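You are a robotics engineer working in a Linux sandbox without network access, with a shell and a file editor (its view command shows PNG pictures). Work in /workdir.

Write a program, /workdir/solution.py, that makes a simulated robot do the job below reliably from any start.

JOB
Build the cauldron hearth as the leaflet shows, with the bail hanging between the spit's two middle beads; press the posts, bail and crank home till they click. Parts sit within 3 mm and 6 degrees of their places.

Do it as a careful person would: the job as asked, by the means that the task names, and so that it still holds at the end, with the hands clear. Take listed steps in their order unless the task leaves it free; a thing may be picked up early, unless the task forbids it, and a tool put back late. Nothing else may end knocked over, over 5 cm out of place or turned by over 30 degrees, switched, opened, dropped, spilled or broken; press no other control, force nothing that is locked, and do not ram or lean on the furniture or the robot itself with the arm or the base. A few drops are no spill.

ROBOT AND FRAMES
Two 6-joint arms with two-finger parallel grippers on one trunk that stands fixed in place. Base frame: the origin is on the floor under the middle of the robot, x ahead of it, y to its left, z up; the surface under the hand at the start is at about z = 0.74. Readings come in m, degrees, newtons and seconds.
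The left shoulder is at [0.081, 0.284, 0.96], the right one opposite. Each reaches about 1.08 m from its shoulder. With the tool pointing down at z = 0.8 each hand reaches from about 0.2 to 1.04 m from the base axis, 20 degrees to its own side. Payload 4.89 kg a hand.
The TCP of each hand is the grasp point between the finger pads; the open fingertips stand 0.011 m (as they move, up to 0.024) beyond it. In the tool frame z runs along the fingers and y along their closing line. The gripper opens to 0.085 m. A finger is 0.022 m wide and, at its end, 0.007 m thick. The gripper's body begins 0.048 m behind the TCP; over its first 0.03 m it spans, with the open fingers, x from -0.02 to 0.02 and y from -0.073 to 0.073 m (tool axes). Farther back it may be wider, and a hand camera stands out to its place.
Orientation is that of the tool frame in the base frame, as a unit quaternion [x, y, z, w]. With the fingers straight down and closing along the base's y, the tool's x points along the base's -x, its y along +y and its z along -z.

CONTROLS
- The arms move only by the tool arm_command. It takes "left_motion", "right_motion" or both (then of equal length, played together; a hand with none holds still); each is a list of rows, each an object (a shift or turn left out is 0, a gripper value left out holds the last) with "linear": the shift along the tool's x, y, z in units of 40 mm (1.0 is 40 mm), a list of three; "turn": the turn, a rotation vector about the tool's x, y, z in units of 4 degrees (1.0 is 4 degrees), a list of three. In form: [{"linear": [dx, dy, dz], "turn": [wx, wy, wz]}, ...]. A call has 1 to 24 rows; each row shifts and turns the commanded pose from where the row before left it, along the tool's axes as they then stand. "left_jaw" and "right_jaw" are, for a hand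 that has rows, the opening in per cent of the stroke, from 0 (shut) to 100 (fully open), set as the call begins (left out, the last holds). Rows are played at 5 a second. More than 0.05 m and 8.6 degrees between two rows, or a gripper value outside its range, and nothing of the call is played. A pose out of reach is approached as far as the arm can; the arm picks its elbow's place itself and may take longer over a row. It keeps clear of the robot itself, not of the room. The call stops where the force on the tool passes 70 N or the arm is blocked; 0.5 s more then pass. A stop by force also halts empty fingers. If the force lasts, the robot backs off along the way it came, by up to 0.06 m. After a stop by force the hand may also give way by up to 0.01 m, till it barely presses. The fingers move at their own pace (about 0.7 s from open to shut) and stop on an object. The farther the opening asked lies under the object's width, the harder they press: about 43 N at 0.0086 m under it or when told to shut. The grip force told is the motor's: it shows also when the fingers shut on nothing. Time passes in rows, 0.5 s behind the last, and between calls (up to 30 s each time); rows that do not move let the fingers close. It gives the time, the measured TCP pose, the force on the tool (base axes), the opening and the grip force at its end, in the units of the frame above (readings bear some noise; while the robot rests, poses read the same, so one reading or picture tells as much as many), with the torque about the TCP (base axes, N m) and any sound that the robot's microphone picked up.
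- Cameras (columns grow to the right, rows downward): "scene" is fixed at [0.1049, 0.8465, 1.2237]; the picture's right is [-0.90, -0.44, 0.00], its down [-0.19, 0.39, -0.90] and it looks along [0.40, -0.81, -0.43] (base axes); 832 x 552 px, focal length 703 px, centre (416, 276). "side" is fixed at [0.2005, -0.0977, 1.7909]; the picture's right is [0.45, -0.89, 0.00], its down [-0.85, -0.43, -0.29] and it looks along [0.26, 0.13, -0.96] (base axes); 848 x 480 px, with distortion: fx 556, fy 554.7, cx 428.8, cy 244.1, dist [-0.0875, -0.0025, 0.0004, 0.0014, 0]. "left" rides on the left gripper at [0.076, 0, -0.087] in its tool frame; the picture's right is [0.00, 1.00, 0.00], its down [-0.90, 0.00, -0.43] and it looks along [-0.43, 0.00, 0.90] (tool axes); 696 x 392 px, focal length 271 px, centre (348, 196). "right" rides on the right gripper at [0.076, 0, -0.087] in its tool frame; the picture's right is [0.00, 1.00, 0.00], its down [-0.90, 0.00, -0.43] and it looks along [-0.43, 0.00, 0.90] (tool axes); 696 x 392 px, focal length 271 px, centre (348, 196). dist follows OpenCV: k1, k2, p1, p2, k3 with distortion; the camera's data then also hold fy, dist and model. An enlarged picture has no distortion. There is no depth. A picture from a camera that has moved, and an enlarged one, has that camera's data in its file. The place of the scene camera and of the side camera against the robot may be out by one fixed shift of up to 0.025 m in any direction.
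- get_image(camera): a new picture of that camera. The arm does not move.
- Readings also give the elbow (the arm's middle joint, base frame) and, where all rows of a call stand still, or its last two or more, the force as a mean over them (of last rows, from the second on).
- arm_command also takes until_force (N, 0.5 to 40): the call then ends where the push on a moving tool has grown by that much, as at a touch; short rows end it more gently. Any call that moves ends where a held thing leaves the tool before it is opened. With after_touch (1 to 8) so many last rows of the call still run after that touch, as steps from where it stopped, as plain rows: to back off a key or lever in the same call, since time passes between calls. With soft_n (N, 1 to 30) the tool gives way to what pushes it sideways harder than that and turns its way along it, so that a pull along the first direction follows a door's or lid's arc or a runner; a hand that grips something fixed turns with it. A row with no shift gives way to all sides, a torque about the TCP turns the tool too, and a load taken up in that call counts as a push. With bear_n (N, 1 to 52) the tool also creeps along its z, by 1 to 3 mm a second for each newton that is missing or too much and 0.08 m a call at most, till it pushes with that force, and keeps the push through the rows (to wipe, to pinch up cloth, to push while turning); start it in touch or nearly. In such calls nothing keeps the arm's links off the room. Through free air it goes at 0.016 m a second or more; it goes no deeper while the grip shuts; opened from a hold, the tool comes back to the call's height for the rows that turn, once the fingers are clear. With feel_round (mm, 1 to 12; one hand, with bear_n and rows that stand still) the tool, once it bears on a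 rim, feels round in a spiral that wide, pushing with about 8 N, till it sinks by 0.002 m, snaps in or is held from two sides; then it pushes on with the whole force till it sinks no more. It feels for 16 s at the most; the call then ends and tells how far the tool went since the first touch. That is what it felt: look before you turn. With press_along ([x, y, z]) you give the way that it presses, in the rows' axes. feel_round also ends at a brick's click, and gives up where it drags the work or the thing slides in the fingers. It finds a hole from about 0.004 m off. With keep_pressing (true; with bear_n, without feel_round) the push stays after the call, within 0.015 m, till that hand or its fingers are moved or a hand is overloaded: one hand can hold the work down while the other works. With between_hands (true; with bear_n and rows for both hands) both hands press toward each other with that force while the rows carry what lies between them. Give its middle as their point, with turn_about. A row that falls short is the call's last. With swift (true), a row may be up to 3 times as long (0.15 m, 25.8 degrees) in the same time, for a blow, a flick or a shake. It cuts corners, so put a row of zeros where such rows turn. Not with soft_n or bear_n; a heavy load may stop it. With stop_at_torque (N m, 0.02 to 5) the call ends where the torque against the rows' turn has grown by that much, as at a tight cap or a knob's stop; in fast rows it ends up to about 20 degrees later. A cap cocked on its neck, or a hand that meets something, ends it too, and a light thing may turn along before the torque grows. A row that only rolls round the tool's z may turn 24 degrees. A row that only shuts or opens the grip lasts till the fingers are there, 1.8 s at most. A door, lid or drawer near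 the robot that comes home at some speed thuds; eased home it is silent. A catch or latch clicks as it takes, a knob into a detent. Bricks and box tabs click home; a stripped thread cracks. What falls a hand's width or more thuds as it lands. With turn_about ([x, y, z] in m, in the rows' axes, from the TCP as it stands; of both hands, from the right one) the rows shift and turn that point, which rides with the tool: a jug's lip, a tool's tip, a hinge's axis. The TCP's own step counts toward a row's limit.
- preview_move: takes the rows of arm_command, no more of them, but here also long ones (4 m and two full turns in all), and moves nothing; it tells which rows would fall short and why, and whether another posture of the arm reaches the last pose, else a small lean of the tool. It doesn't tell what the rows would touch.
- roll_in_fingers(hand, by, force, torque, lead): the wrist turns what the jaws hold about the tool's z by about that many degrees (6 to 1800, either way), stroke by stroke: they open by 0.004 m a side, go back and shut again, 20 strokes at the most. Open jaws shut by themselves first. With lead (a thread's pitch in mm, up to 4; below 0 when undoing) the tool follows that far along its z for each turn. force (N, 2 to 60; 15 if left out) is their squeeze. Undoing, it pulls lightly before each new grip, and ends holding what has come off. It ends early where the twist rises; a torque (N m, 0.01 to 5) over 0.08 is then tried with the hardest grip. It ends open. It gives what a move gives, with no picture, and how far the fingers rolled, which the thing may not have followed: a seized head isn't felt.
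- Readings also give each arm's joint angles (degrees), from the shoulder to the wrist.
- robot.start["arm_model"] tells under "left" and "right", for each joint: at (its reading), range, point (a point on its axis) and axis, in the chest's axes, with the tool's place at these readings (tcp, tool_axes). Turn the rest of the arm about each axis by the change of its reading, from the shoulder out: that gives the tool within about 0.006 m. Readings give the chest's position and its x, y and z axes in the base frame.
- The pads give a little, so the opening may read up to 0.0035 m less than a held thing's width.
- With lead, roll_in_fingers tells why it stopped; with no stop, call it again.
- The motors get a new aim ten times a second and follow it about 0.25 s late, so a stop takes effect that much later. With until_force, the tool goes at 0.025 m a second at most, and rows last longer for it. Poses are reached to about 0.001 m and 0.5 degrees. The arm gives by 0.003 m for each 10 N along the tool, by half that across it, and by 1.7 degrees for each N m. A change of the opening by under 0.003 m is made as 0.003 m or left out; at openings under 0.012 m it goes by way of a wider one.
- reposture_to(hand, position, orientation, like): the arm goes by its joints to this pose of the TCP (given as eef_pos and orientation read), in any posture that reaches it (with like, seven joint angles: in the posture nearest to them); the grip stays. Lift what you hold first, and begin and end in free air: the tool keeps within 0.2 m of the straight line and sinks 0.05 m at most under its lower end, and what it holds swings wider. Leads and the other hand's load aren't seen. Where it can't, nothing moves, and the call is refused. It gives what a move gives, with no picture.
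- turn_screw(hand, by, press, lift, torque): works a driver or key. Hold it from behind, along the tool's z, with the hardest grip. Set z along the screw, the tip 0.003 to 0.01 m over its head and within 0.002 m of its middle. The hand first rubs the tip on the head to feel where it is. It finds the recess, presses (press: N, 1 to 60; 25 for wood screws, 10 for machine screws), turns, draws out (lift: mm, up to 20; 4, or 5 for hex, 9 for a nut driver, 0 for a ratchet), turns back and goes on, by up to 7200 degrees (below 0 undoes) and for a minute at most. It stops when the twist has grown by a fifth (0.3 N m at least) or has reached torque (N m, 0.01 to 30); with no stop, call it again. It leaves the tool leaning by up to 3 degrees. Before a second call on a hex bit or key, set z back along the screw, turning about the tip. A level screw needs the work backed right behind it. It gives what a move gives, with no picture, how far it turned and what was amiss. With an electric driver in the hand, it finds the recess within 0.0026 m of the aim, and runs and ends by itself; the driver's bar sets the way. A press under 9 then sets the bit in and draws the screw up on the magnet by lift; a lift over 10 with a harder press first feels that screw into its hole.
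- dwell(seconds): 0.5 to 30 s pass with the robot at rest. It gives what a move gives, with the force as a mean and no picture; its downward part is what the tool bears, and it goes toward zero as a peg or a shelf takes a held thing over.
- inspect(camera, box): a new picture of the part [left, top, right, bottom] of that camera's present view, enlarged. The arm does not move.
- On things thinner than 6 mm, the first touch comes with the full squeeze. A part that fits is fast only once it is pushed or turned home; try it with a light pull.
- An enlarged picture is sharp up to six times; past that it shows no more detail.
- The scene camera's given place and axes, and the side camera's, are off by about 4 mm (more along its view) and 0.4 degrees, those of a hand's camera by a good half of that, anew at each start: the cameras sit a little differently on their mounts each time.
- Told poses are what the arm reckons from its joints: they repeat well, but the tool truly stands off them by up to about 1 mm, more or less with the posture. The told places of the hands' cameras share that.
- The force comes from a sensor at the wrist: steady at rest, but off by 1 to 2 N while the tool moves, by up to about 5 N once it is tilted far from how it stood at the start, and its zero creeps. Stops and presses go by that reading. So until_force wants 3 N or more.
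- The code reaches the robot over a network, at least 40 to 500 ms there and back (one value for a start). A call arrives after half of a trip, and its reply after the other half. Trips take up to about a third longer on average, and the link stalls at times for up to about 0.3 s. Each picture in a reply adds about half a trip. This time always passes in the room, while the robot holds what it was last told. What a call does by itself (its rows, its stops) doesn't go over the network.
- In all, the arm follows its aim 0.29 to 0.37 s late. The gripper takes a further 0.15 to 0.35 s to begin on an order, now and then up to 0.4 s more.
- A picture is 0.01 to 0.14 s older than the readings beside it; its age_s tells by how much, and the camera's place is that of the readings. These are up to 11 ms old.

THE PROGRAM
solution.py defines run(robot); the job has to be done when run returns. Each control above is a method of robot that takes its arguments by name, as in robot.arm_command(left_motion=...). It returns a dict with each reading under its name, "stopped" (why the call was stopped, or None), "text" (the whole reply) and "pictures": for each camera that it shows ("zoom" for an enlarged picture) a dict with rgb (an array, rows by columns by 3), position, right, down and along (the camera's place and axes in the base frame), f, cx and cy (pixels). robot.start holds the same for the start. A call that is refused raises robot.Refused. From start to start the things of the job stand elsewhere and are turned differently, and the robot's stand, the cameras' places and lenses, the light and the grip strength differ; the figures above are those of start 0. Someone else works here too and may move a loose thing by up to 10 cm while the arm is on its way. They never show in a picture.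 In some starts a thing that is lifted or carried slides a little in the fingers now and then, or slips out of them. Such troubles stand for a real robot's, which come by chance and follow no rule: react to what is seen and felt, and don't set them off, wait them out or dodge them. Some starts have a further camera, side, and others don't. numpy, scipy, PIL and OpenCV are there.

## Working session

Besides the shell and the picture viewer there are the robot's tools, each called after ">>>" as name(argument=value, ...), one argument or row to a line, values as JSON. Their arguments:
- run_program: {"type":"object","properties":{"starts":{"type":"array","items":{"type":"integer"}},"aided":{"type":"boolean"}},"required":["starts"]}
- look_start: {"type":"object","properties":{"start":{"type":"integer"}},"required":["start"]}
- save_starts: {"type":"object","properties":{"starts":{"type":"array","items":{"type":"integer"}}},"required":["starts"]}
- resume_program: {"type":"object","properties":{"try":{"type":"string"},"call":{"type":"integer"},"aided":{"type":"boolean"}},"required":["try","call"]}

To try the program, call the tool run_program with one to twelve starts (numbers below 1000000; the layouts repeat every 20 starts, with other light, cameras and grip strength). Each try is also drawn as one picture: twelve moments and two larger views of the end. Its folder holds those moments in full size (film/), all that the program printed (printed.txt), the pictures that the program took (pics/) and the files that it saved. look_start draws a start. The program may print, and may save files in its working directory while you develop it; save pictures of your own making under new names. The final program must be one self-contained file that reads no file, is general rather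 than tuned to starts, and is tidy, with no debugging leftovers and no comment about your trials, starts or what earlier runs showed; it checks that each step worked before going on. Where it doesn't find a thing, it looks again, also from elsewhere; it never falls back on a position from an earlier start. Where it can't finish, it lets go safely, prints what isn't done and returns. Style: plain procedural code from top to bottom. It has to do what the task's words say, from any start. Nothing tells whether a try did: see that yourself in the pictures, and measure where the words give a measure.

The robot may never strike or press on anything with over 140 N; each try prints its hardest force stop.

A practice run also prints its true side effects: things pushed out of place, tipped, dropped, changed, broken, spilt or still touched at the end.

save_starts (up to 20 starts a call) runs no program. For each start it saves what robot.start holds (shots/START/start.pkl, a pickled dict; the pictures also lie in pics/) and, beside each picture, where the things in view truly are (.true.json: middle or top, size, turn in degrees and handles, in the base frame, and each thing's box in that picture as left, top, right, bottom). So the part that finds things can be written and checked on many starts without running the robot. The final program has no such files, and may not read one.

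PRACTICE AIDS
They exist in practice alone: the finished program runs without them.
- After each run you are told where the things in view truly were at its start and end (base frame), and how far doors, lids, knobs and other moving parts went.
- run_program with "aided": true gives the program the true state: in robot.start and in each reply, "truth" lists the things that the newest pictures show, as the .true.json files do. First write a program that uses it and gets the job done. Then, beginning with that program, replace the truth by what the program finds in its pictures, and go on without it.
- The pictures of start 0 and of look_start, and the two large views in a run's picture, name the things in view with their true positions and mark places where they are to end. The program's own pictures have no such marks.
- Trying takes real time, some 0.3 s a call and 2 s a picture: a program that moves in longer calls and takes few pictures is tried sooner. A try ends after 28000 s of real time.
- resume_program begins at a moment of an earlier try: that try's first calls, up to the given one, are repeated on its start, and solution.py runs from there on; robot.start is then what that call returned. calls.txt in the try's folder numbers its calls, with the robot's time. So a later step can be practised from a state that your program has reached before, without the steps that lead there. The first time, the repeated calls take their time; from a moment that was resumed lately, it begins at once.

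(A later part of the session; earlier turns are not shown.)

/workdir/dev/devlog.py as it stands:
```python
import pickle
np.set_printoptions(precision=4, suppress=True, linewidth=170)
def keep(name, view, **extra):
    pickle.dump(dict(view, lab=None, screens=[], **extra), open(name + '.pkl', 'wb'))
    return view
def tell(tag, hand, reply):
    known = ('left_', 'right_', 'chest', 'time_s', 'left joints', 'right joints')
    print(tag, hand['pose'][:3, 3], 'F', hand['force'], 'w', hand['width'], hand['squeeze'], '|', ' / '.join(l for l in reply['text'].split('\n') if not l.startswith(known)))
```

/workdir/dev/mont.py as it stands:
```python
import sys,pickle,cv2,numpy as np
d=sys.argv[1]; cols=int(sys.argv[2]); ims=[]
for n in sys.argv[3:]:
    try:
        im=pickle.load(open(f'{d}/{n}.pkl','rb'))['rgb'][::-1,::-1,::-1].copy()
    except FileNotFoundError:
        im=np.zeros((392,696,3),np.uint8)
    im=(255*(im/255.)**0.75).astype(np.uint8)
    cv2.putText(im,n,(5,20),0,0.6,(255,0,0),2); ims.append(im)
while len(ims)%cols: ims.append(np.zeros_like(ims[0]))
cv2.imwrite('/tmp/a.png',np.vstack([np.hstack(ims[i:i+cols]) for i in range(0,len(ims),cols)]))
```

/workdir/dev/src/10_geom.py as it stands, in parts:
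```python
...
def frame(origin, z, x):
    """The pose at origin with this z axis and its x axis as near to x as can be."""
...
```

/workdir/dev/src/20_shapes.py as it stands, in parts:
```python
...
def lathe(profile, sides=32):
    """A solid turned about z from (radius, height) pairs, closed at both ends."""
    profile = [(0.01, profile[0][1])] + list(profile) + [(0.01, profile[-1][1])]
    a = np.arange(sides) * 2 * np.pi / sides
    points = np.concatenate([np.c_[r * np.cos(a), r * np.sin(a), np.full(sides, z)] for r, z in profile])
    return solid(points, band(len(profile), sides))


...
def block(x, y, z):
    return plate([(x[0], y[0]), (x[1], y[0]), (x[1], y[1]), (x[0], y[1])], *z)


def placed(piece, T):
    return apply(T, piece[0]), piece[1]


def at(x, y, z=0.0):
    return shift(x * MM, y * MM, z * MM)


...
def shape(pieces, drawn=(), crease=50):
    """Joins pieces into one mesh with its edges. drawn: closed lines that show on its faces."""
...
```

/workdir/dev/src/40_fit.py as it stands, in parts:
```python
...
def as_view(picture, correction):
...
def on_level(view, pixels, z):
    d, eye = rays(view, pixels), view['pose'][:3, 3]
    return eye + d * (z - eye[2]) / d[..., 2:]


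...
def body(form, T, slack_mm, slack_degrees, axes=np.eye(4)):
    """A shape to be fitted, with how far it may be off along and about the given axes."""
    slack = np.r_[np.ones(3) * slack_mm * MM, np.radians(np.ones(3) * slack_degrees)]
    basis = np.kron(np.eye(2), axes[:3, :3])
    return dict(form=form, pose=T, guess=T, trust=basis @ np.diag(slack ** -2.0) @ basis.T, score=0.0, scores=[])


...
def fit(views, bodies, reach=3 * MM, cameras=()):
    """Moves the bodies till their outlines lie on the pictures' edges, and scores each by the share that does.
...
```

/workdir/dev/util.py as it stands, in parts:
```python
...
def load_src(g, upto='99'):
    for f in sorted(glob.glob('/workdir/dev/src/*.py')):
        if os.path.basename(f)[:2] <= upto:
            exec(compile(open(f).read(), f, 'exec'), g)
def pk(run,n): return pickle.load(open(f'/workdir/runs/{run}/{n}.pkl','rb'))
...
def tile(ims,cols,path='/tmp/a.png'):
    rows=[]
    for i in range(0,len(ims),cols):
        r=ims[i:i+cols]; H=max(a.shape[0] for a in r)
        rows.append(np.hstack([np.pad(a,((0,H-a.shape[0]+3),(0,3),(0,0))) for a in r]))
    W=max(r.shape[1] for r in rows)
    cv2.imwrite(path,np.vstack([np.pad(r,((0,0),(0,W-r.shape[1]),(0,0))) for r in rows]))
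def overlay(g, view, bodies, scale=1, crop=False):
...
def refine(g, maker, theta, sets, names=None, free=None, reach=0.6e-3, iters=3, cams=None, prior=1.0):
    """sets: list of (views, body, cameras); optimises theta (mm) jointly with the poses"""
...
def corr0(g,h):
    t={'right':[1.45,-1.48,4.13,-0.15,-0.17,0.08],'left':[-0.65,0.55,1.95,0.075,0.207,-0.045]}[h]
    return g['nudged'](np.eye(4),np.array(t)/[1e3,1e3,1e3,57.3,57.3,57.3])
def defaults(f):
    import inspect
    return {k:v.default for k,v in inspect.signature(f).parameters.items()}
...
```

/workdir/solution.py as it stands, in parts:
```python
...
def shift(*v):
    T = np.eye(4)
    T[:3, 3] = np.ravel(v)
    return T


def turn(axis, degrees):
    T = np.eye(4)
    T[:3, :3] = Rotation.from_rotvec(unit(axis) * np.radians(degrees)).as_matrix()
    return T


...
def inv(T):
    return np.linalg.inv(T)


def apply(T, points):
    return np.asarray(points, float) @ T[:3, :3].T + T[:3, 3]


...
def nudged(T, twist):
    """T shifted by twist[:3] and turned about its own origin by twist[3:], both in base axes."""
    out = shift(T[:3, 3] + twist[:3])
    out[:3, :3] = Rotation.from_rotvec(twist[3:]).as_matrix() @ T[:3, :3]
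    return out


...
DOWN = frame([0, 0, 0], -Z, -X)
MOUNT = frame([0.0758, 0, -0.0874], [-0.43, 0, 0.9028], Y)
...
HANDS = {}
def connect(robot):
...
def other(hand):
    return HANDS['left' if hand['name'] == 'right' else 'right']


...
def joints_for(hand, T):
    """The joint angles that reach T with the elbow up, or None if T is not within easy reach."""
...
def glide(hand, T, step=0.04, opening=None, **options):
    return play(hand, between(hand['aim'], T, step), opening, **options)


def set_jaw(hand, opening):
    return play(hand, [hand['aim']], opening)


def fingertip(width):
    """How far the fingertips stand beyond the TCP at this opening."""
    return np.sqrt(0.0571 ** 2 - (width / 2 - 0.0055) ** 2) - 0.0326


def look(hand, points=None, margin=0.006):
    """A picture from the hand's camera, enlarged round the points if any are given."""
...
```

View /tmp/a.png

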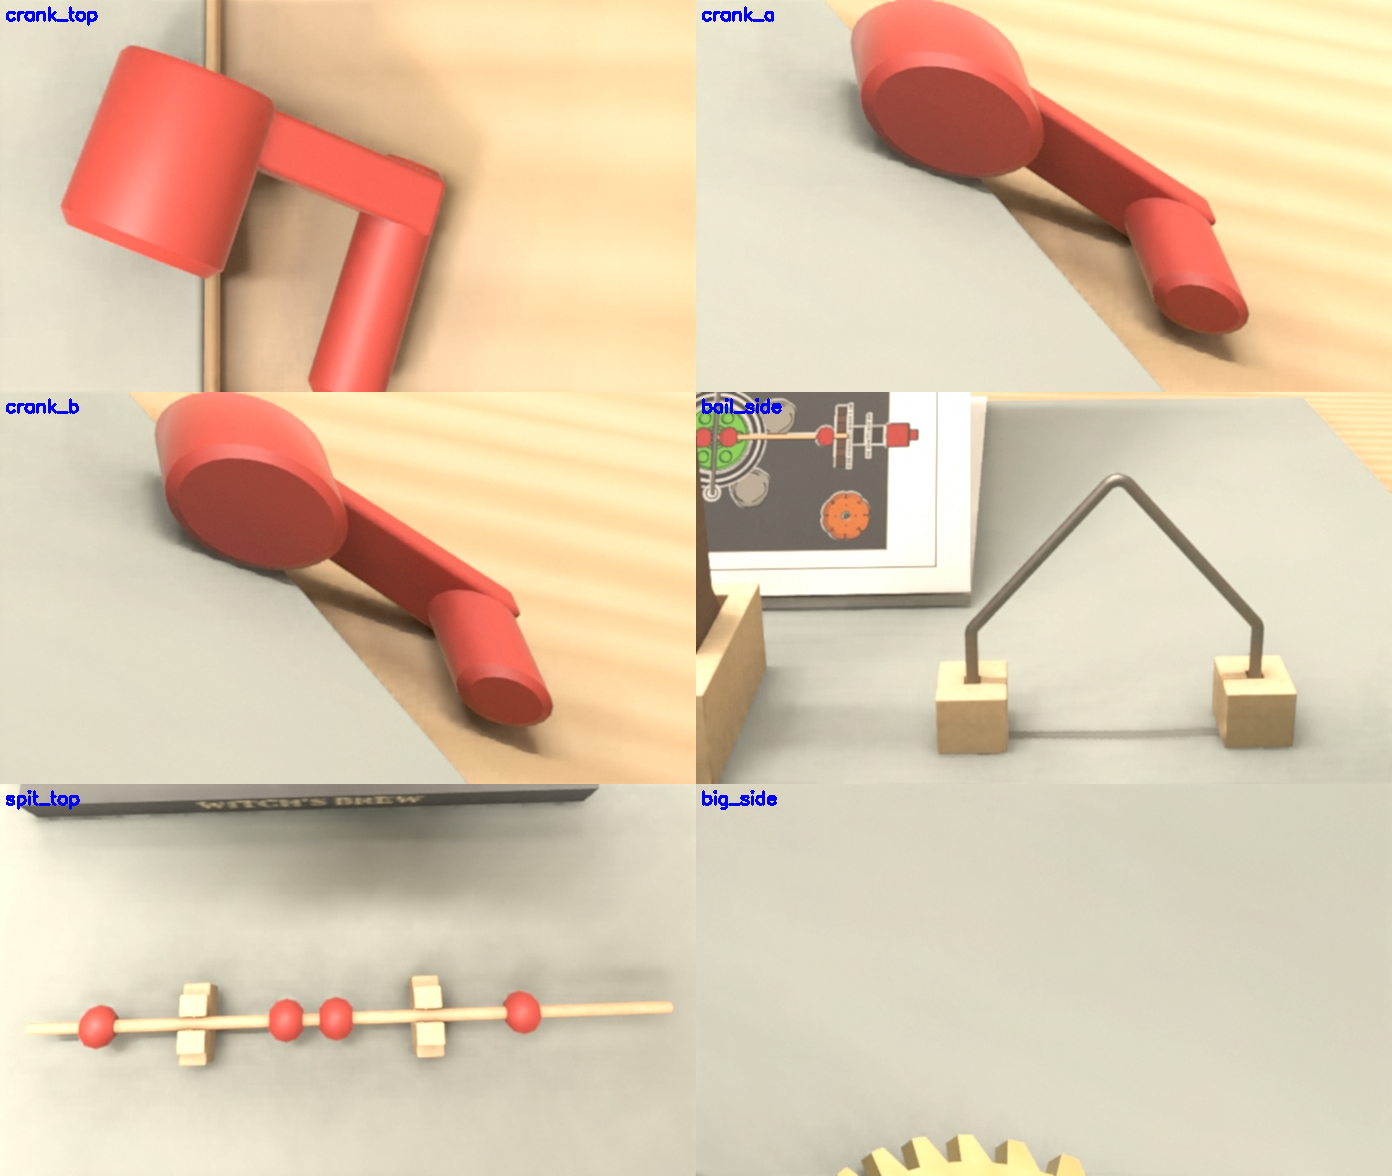

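```bash
cd /workdir/dev; cat > t.py <<'EOF'
from util import *
load_src(globals())
def crank(hr=7,hl=15,hc=0.8,ax=20,a0=0.5,a1=5,aw=2.5,px=17,pr=3,pl=19,p0=0.0,pc=0.5):
    return shape([lathe([(hr-hc,0),(hr,hc),(hr,hl-hc),(hr-hc,hl)]),block((5,ax),(-aw,aw),(a0,a1)),
        placed(lathe([(pr-pc,p0),(pr,p0+pc),(pr,pl-pc),(pr-pc,pl)],20),at(px,0))],crease=35)
V=[as_view(pk('004_start0',n),corr0(globals(),'right')) for n in ('crank_top','crank_a','crank_b')]
v=V[0]
def P(u,w,z): return on_level(v,[695-u,391-w],z)
a=P(205,72,0.753); b=P(140,240,0.753); c=P(440,180,0.745)
print(a,b,c)
T=frame(a,b-a,c-a)
B=body(crank(),T,5,20)
cams=[([x],0.3,0.1) for x in V[1:]]
fit(V,[B],3e-3,cams); print(B['scores'])
th=refine(globals(),crank,defaults(crank),[(V,B,cams)],reach=1.2e-3)
th=refine(globals(),crank,th,[(V,B,cams)],reach=0.5e-3)
print(B['pose'])
tile([overlay(globals(),x,[B]) for x in V],2)
EOF
python3 t.py
```

```text
[ 0.49  -0.322  0.753] [ 0.4774 -0.3172  0.753 ] [ 0.4818 -0.342   0.745 ]
[0.573239266872406, 0.5758500099182129, 0.5843284726142883]
{'hr': '6.98±0.04', 'hl': '14.57±0.13', 'hc': '0.66±0.06', 'ax': '20.00±0.22', 'a0': '0.50±0.18', 'a1': '5.25±0.16', 'aw': '2.26±0.09', 'px': '16.94±0.10', 'pr': '2.79±0.06', 'pl': '19.08±0.23', 'p0': '0.34±0.22', 'pc': '0.43±0.11'}
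  score [0.71 0.56 0.56] [ 0.4903 -0.3216  0.7507]
{'hr': '7.02±0.02', 'hl': '14.98±0.07', 'hc': '0.99±0.02', 'ax': '19.85±0.11', 'a0': '1.13±0.07', 'a1': '5.68±0.07', 'aw': '2.45±0.05', 'px': '16.98±0.05', 'pr': '2.62±0.03', 'pl': '19.20±0.10', 'p0': '1.03±0.09', 'pc': '0.19±0.05'}
  score [0.73 0.67 0.68] [ 0.4906 -0.3218  0.7512]
[[-0.3321 -0.0651 -0.941   0.4906]
 [-0.8741 -0.3536  0.3329 -0.3218]
 [-0.3544  0.9331  0.0605  0.7512]
 [ 0.      0.      0.      1.    ]]
```

View /tmp/a.png

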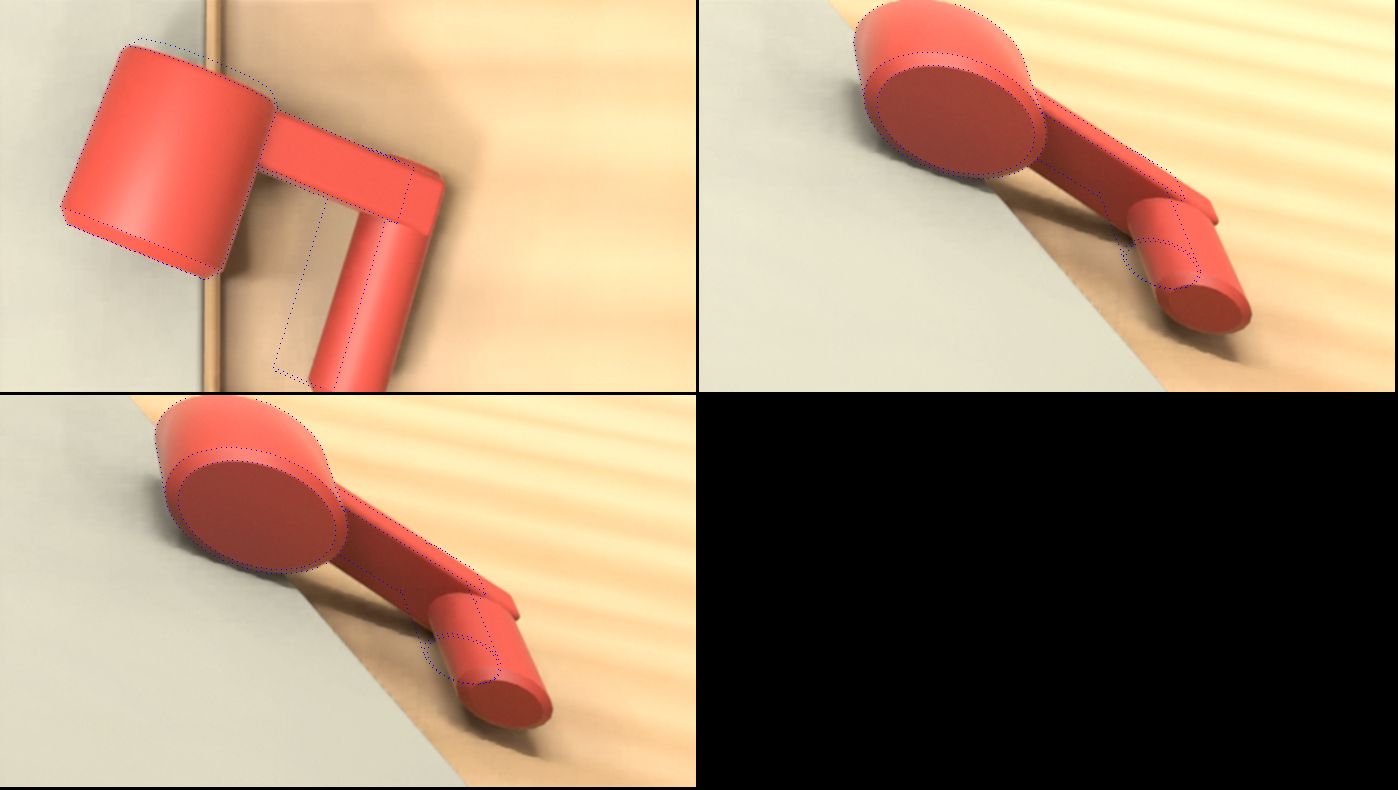

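```bash
cd /workdir/dev; sed -i 's/def crank(.*/def crank(hr=7,hl=14,hc=1.0,h0=0.5,ax=22.5,a0=0.1,a1=4.7,aw=2.4,px=20,pr=3,pl=20,p0=0.0,pc=0.5):/; s/lathe(\[(hr-hc,0),(hr,hc),/lathe([(hr-h0,0),(hr,h0),/' t.py; python3 t.py
```

```text
[ 0.49  -0.322  0.753] [ 0.4774 -0.3172  0.753 ] [ 0.4818 -0.342   0.745 ]
[0.7483468055725098, 0.6849769949913025, 0.699470579624176]
{'hr': '6.91±0.04', 'hl': '13.91±0.14', 'hc': '0.73±0.06', 'h0': '0.09±0.16', 'ax': '22.73±0.17', 'a0': '0.38±0.18', 'a1': '5.01±0.17', 'aw': '3.08±0.07', 'px': '20.80±0.13', 'pr': '3.18±0.04', 'pl': '18.98±0.29', 'p0': '0.17±0.22', 'pc': '0.37±0.08'}
  score [0.93 0.8  0.81] [ 0.4898 -0.3218  0.7541]
{'hr': '6.97±0.02', 'hl': '13.89±0.07', 'hc': '0.99±0.03', 'h0': '0.05±0.07', 'ax': '22.67±0.08', 'a0': '0.46±0.08', 'a1': '4.91±0.08', 'aw': '3.25±0.03', 'px': '20.81±0.05', 'pr': '3.19±0.02', 'pl': '18.28±0.10', 'p0': '0.34±0.10', 'pc': '-0.00±0.03'}
  score [0.92 0.89 0.9 ] [ 0.4897 -0.3217  0.7539]
[[-0.3213 -0.0904 -0.9427  0.4897]
 [-0.8591 -0.3911  0.3303 -0.3217]
 [-0.3985  0.9159  0.048   0.7539]
 [ 0.      0.      0.      1.    ]]
```

View /tmp/a.png

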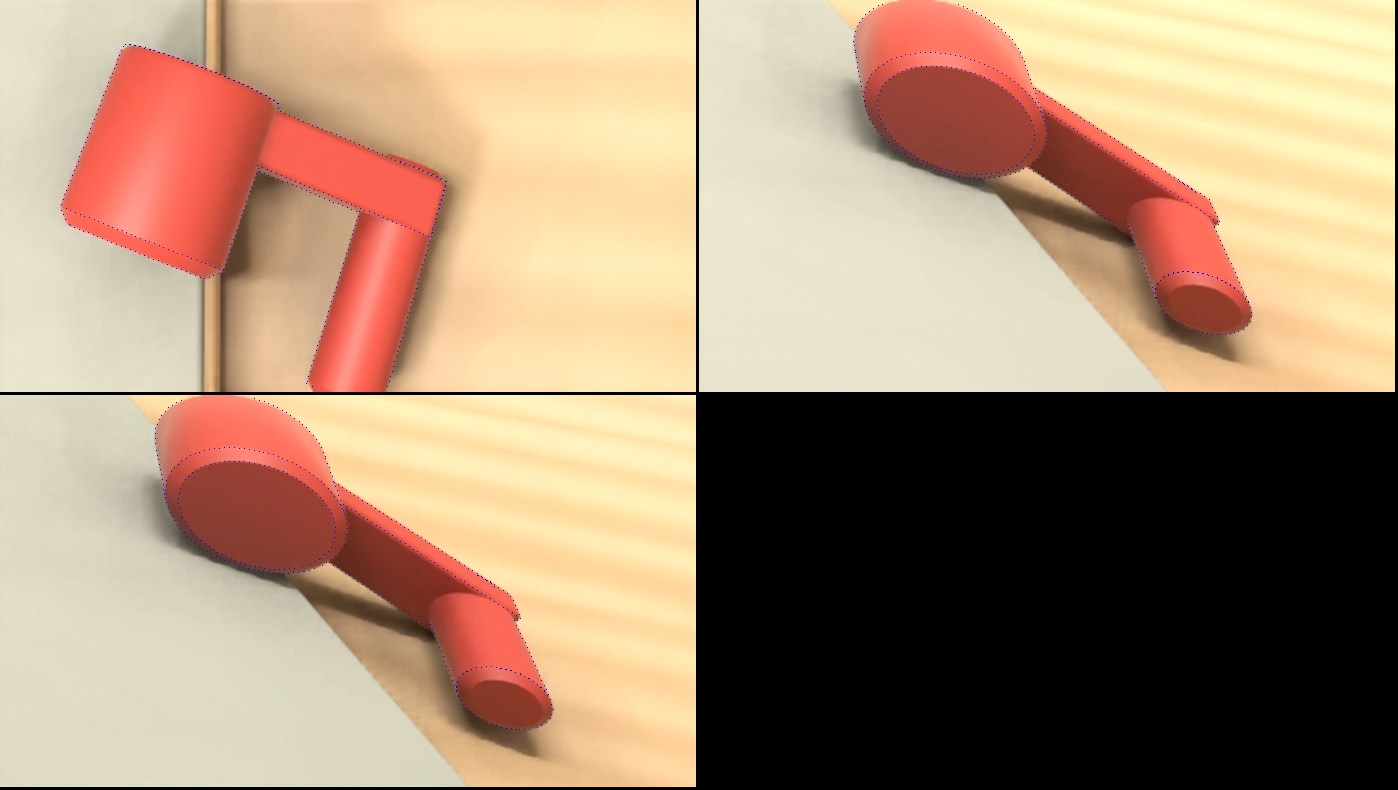

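```bash
cd /workdir/dev; cat > e2.py <<'EOF'
def run(robot):
    connect(robot)
    L, R = HANDS['left'], HANDS['right']
    k = [1e3,1e3,1e3,57.3,57.3,57.3]
    R['correction'] = nudged(np.eye(4), np.array([1.45,-1.48,4.13,-0.15,-0.17,0.08])/k)
    L['correction'] = nudged(np.eye(4), np.array([-0.65,0.55,1.95,0.075,0.207,-0.045])/k)
    up = lambda T, z: shift(0, 0, z - T[2, 3]) @ T
    def show(name, h, p, yaw, w, tipz, low, tilt=np.eye(4), half=0.02, yaws=(0, -75), lean=0):
        o = other(h)
        G = shift(p[0], p[1], tipz) @ tilt @ turn(Z, yaw) @ DOWN @ shift(0, 0, -fingertip(w))
        glide(h, up(h['aim'], 1.0)); glide(h, up(G, 1.0), opening=w + 0.012)
        glide(h, shift(0, 0, 0.03) @ G); glide(h, G, 0.015)
        tell(name + ' grip', h, set_jaw(h, 0))
        glide(h, shift(0, 0, 0.03) @ G, 0.01); tell(' up', h, glide(h, up(G, 0.99)))
        P = shift(0.43, 0.0, 0.94 + low + lean) @ turn(Z, yaws[0] * h['side']) @ DOWN
        glide(h, up(P, 1.02)); glide(h, P); set_jaw(h, None)
        tip = apply(h['pose'], [0, 0, fingertip(w) + low - half * 0.4])
        keep(name + '_own', look(h, tip, half), tool=h['pose'], width=h['width'])
        for j, y in enumerate(yaws):
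            glide(h, shift(P[:3, 3]) @ turn(Z, y * h['side']) @ DOWN); set_jaw(h, None)
            keep(f'{name}_{j}', look(o, tip, half), tool=h['pose'], width=h['width'])
        return G
    def back(h, G):
        glide(h, up(h['aim'], 1.02)); glide(h, up(G, 1.0)); glide(h, shift(0, 0, 0.03) @ G)
        tell(' back', h, glide(h, G, 0.005, until_force=6)); print('  left to go', h['pose'][2, 3] - G[2, 3]); set_jaw(h, h['width'] + 0.012); glide(h, up(G, 1.0))
    T = shift(0.43, 0.22, 0.90) @ turn(Z, -90) @ turn(Y, -75) @ DOWN @ inv(shift(MOUNT[:3, 3]))
    print(joints_for(L, T), T[:3, 3])
    glide(L, shift(0.42, 0.3, 1.05) @ DOWN); glide(L, shift(0, 0, 0.1) @ T); tell('obs', L, glide(L, T))
    G = show('bail', R, [0.5654, -0.205], 92, 0.003, 0.798, 0.045, half=0.04, yaws=(0,-90)); back(R, G)
    G = show('crank', R, [0.4768, -0.3245], -20, 0.030, 0.7457, 0.003, tilt=turn([0.94,-0.34,0], 11), half=0.016, yaws=(0,-90)); back(R, G)
    G = show('plug', R, [0.545, -0.297], 0, 0.014, 0.781, 0.03, half=0.03, yaws=(0,), lean=0.02); back(R, G)
    G = show('big', R, [0.296, -0.2253], 0, 0.011, 0.7495, 0.005, tilt=turn(Y, -14), half=0.012, lean=0.03, yaws=(-90,)); back(R, G)
    G = show('little', R, [0.2995, -0.31], 0, 0.011, 0.749, 0.005, tilt=turn(Y, -21), half=0.012, lean=0.03, yaws=(-90,)); back(R, G)
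    G = show('post', R, [0.5635, -0.11], 2, 0.006, 0.872, 0.125, half=0.02); back(R, G)
    glide(R, shift(0.45, -0.3, 1.05) @ DOWN)
    glide(L, shift(0, 0, 0.1) @ L['aim']); glide(L, shift(0.42, 0.3, 1.05) @ DOWN)
    T = shift(0.43, -0.22, 0.90) @ turn(Z, 90) @ turn(Y, -75) @ DOWN @ inv(shift(MOUNT[:3, 3]))
    glide(R, shift(0, 0, 0.1) @ T); tell('obs', R, glide(R, T))
    G = show('head', L, [0.55, 0.33], -88, 0.006, 0.772, 0.026, half=0.025); back(L, G)
    G = show('broom', L, [0.552, 0.265], 0, 0.0045, 0.81, 0.064, half=0.025, lean=0.03, yaws=(0,)); back(L, G)
    G = show('stone', L, [0.366, 0.327], 0, 0.022, 0.7495, 0.003, half=0.012, lean=0.05, yaws=(-90,)); back(L, G)
    G = show('pumpkin', L, [0.308, 0.388], 0, 0.028, 0.751, 0.003, half=0.016, lean=0.05, yaws=(-90,)); back(L, G)
    G = show('fire', L, [0.488, 0.4015], 90, 0.036, 0.7525, 0.005, tilt=turn(X, -22), half=0.022, lean=0.03, yaws=(-90,)); back(L, G)
EOF
cat src/*.py devlog.py e2.py > ../solution.py; python3 - <<'EOF'
import sys; sys.path.insert(0,'/workdir/dev')
from util import *
load_src(globals())
T=np.array([[-0.3213,-0.0904,-0.9427,0.4897],[-0.8591,-0.3911,0.3303,-0.3217],[-0.3985,0.9159,0.048,0.7539],[0,0,0,1]])
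print(apply(T,[[0.0085,0,0.011],[0.0208,0,0.011],[0,0,0.011]]))
G=turn([0.94,-0.34,0], 11)@turn(Z,-20)@DOWN
print(G)
EOF
```

```text
[[ 0.4766 -0.3254  0.751 ]
 [ 0.4726 -0.3359  0.7461]
 [ 0.4793 -0.3181  0.7544]]
[[-0.9397  0.3358  0.0649  0.    ]
 [ 0.342   0.9224  0.1794  0.    ]
 [ 0.0004  0.1908 -0.9816  0.    ]
 [ 0.      0.      0.      1.    ]]
```

>>> run_program(
  starts=[0],
)

```text
start 0: the program ran to its end; ended at 353 s after 240 calls; force stops 0; side effects: none; picture: runs/008_start0/film.png
truly, at the start (base frame, m): hearth base middle [0.484, 0.038, 0.757], turned -88.0 degrees; fire light middle [0.488, 0.402, 0.762], turned 132.0 degrees; hearth stone middle [0.292, 0.185, 0.753], turned -89.0 degrees; hearth stone middle [0.366, 0.327, 0.753], turned 49.0 degrees; hearth stone middle [0.307, 0.343, 0.753], turned -4.0 degrees; hearth stone middle [0.435, 0.346, 0.753], turned 168.0 degrees; hearth stone middle [0.381, 0.215, 0.753], turned -162.0 degrees; small pumpkin middle [0.308, 0.388, 0.758], turned -127.0 degrees; small pumpkin middle [0.281, 0.233, 0.756], turned 43.0 degrees; toy broom middle [0.552, 0.265, 0.792], turned -88.0 degrees; headstone middle [0.55, 0.33, 0.771], turned -88.0 degrees; lugged cauldron middle [0.459, -0.138, 0.769], turned 2.0 degrees; potion plug middle [0.545, -0.297, 0.77], turned 156.0 degrees; beaded spit middle [0.349, 0.022, 0.762], turned -178.0 degrees; big spit gear middle [0.296, -0.225, 0.75], turned -141.0 degrees; little spit gear middle [0.3, -0.31, 0.749], turned -63.0 degrees
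truly, at the end (base frame, m): hearth base middle [0.484, 0.038, 0.757], turned -88.0 degrees; fire light middle [0.488, 0.402, 0.762], turned 132.0 degrees; hearth stone middle [0.292, 0.185, 0.753], turned -89.0 degrees; hearth stone middle [0.366, 0.328, 0.753], turned 49.0 degrees; hearth stone middle [0.307, 0.343, 0.753], turned -4.0 degrees; hearth stone middle [0.435, 0.346, 0.753], turned 168.0 degrees; hearth stone middle [0.381, 0.215, 0.753], turned -162.0 degrees; small pumpkin middle [0.308, 0.388, 0.758], turned -127.0 degrees; small pumpkin middle [0.281, 0.233, 0.756], turned 43.0 degrees; toy broom middle [0.552, 0.265, 0.792], turned -88.0 degrees; headstone middle [0.55, 0.33, 0.771], turned -88.0 degrees; lugged cauldron middle [0.459, -0.138, 0.769], turned 2.0 degrees; potion plug middle [0.545, -0.298, 0.77], turned 163.0 degrees; beaded spit middle [0.349, 0.022, 0.762], turned -178.0 degrees; big spit gear middle [0.296, -0.225, 0.75], turned -141.0 degrees; little spit gear middle [0.3, -0.31, 0.749], turned -63.0 degrees
.7696] F [-0.19  1.49  3.24] w 0.0 34.5 | 
 up [ 0.4747 -0.3291  0.9895] F [ 0.4  1.  -0.1] w 0.0 34.3 | 
 back [ 0.4758 -0.3301  0.7695] F [-0.3  0.4  3. ] w 0.0 32.8 | 
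  left to go 0.000531338526049141
plug grip [ 0.5455 -0.2983  0.8048] F [-0.26  0.37  1.  ] w 0.014 43.3 | 
 up [ 0.5448 -0.2981  0.9896] F [ 0.2  0.5 -0.2] w 0.014 42.8 | 
 back [ 0.5461 -0.2981  0.8044] F [0.1 0.3 0.5] w 0.0136 42.6 | 
  left to go -0.0010802943229973883
big grip [ 0.2899 -0.2272  0.833 ] F [-0.2   0.62  0.86] w 0.0 31.5 | 
 up [ 0.2893 -0.2271  1.0498] F [0.2 1.1 0.2] w 0.0 31.6 | 
 back [ 0.2904 -0.2272  0.8325] F [0.5 0.5 1.5] w 0.0 31.2 | 
  left to go 0.05922775470623809
little grip [ 0.291  -0.3119  0.9389] F [-0.85  1.39  1.59] w 0.0 34.7 | 
 up [ 0.2908 -0.312   1.1573] F [-0.5  0.8  1.3] w 0.0 34.9 | 
 back [ 0.2911 -0.311   0.9384] F [-0.6  1.   1.4] w 0.0 34.1 | 
  left to go 0.16652727955081859
post grip [ 0.564  -0.1116  1.0639] F [0.6  0.1  0.19] w 0.0 35.0 | 
 up [ 0.563  -0.1116  1.1574] F [ 0.2  0.5 -0.5] w 0.0 35.1 | 
 back [ 0.5634 -0.1118  1.0632] F [0.7 0.4 0.7] w 0.0 34.7 | 
  left to go 0.16675475479936996
obs [ 0.4297 -0.1164  1.117 ] F [-0.5  3.7  1.4] w 0.012 0.1 | 
head grip [0.5498 0.3302 0.797 ] F [0.77 0.12 0.23] w 0.006 42.3 | 
 up [0.5499 0.3305 0.9905] F [ 0.1  0.1 -0.7] w 0.006 42.0 | 
 back [0.5501 0.3303 0.7968] F [0.5 0.1 0.9] w 0.006 42.0 | 
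  left to go 0.0003547547993699718
broom grip [0.552  0.2653 0.8343] F [ 0.44 -0.04 -0.06] w 0.0048 39.3 | 
 up [0.5518 0.2656 0.9898] F [-0.2 -0.1 -0.4] w 0.0048 39.2 | 
 back [0.5525 0.2654 0.8343] F [0.  0.  0.4] w 0.0048 39.4 | 
  left to go -0.0001074337257870317
stone grip [0.3661 0.3276 0.7735] F [-0.07  0.49  0.52] w 0.0216 42.8 | 
 up [0.3651 0.3275 0.99  ] F [ 0.4  0.1 -0.5] w 0.0216 42.9 | 
 back [0.3662 0.3274 0.7732] F [ 0.5 -0.3  0. ] w 0.0216 42.8 | stopped in row 7 (left hand): the force on the tool changed by as much as was asked; the commanded pose now lies on the row's line, as far along as the tool got
  left to go -0.0005344965667859469
pumpkin grip [0.308  0.3877 0.8222] F [0.1  0.11 0.09] w 0.0 29.8 | 
 up [0.3091 0.3881 1.0374] F [ 0.2  0.  -0.4] w 0.0 30.1 | 
 back [0.3078 0.3879 0.8219] F [0.1 0.5 0.4] w 0.0 29.5 | 
  left to go 0.047036206291110716
fire grip [0.4879 0.4101 0.8193] F [ 0.59 -0.2  -0.92] w 0.0 31.4 | 
 up [0.4882 0.4105 1.0353] F [ 0.3  0.1 -1.1] w 0.0 30.8 | 
 back [0.4874 0.4095 0.8191] F [ 0.5  0.2 -0.9] w 0.0 30.9 | 
  left to go 0.04516815539463803
```

```bash
cd /workdir; head -12 runs/008_start0/printed.txt | cut -c1-330; sed -n 1,110p runs/008_start0/calls.txt | cut -c1-200 | awk 'NR>20'
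```

```text
None [0.43   0.116  0.9506]
obs [0.4297 0.116  0.9501] F [ 0.2 -0.3 -2.4] w 0.0853 0.2 | 
bail grip [ 0.5657 -0.2055  0.8226] F [0.45 0.17 0.7 ] w 0.0028 37.7 | 
 up [ 0.5651 -0.2055  0.9903] F [ 0.3  0.4 -0.4] w 0.0028 37.7 | 
 back [ 0.566  -0.2055  0.8227] F [ 0.1 -0.7  2.6] w 0.0028 37.9 | 
  left to go 0.0003402773883158794
crank grip [ 0.4758 -0.3288  0.7696] F [-0.19  1.49  3.24] w 0.0 34.5 | 
 up [ 0.4747 -0.3291  0.9895] F [ 0.4  1.  -0.1] w 0.0 34.3 | 
 back [ 0.4758 -0.3301  0.7695] F [-0.3  0.4  3. ] w 0.0 32.8 | 
  left to go 0.000531338526049141
plug grip [ 0.5455 -0.2983  0.8048] F [-0.26  0.37  1.  ] w 0.014 43.3 | 
 up [ 0.5448 -0.2981  0.9896] F [ 0.2  0.5 -0.2] w 0.014 42.8 | 
21 30.0 s arm_command
22 32.1 s arm_command
23 33.6 s arm_command
24 35.7 s arm_command
25 37.0 s arm_command
26 38.7 s arm_command
27 39.5 s arm_command
28 43.2 s arm_command
29 45.1 s arm_command
30 46.4 s arm_command
31 48.1 s arm_command
32 49.6 s arm_command
33 51.3 s arm_command
34 53.8 s arm_command
35 54.9 s arm_command
36 55.8 s arm_command
37 55.9 s inspect
38 56.9 s arm_command
39 57.8 s arm_command
40 57.9 s inspect
41 61.0 s arm_command
42 61.9 s arm_command
43 62.0 s inspect
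44 63.2 s arm_command
45 66.7 s arm_command
46 68.6 s arm_command
47 70.7 s arm_command
48 72.4 s arm_command
49 74.3 s arm_command
50 75.2 s arm_command
51 76.5 s arm_command
52 78.2 s arm_command
53 79.5 s arm_command
54 80.8 s arm_command
55 82.3 s arm_command
56 83.8 s arm_command
57 86.9 s arm_command
58 88.7 s arm_command
59 89.6 s arm_command
60 89.7 s inspect
61 90.6 s arm_command
62 91.5 s arm_command
63 91.6 s inspect
64 92.6 s arm_command
65 95.0 s arm_command
66 96.7 s arm_command
67 98.8 s arm_command
68 100.1 s arm_command
69 101.8 s arm_command
70 102.7 s arm_command
71 104.8 s arm_command
72 106.5 s arm_command
73 107.4 s arm_command
74 108.7 s arm_command
75 110.2 s arm_command
76 111.9 s arm_command
77 115.0 s arm_command
78 116.1 s arm_command
79 117.0 s arm_command
80 117.1 s inspect
81 118.0 s arm_command
82 118.9 s arm_command
83 119.0 s inspect
84 120.2 s arm_command
85 123.3 s arm_command
86 125.0 s arm_command
87 127.0 s arm_command
88 128.3 s arm_command
89 130.2 s arm_command
90 131.1 s arm_command
91 132.4 s arm_command
92 133.9 s arm_command
93 134.8 s arm_command
94 136.3 s arm_command
95 137.8 s arm_command
96 139.6 s arm_command
97 143.5 s arm_command
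98 145.5 s arm_command
99 146.4 s arm_command
100 146.5 s inspect
101 147.4 s arm_command
102 148.3 s arm_command
103 148.4 s inspect
104 149.6 s arm_command
105 152.7 s arm_command
106 154.3 s arm_command
107 156.4 s arm_command
108 157.7 s arm_command
109 159.6 s arm_command
110 160.5 s arm_command
```

```bash
cd /workdir/dev; python3 mont.py ../runs/008_start0 3 bail_own bail_0 bail_1 plug_own plug_0 head_own head_0 head_1 broom_own broom_0 stone_own stone_0
```

```text
(no output)
```

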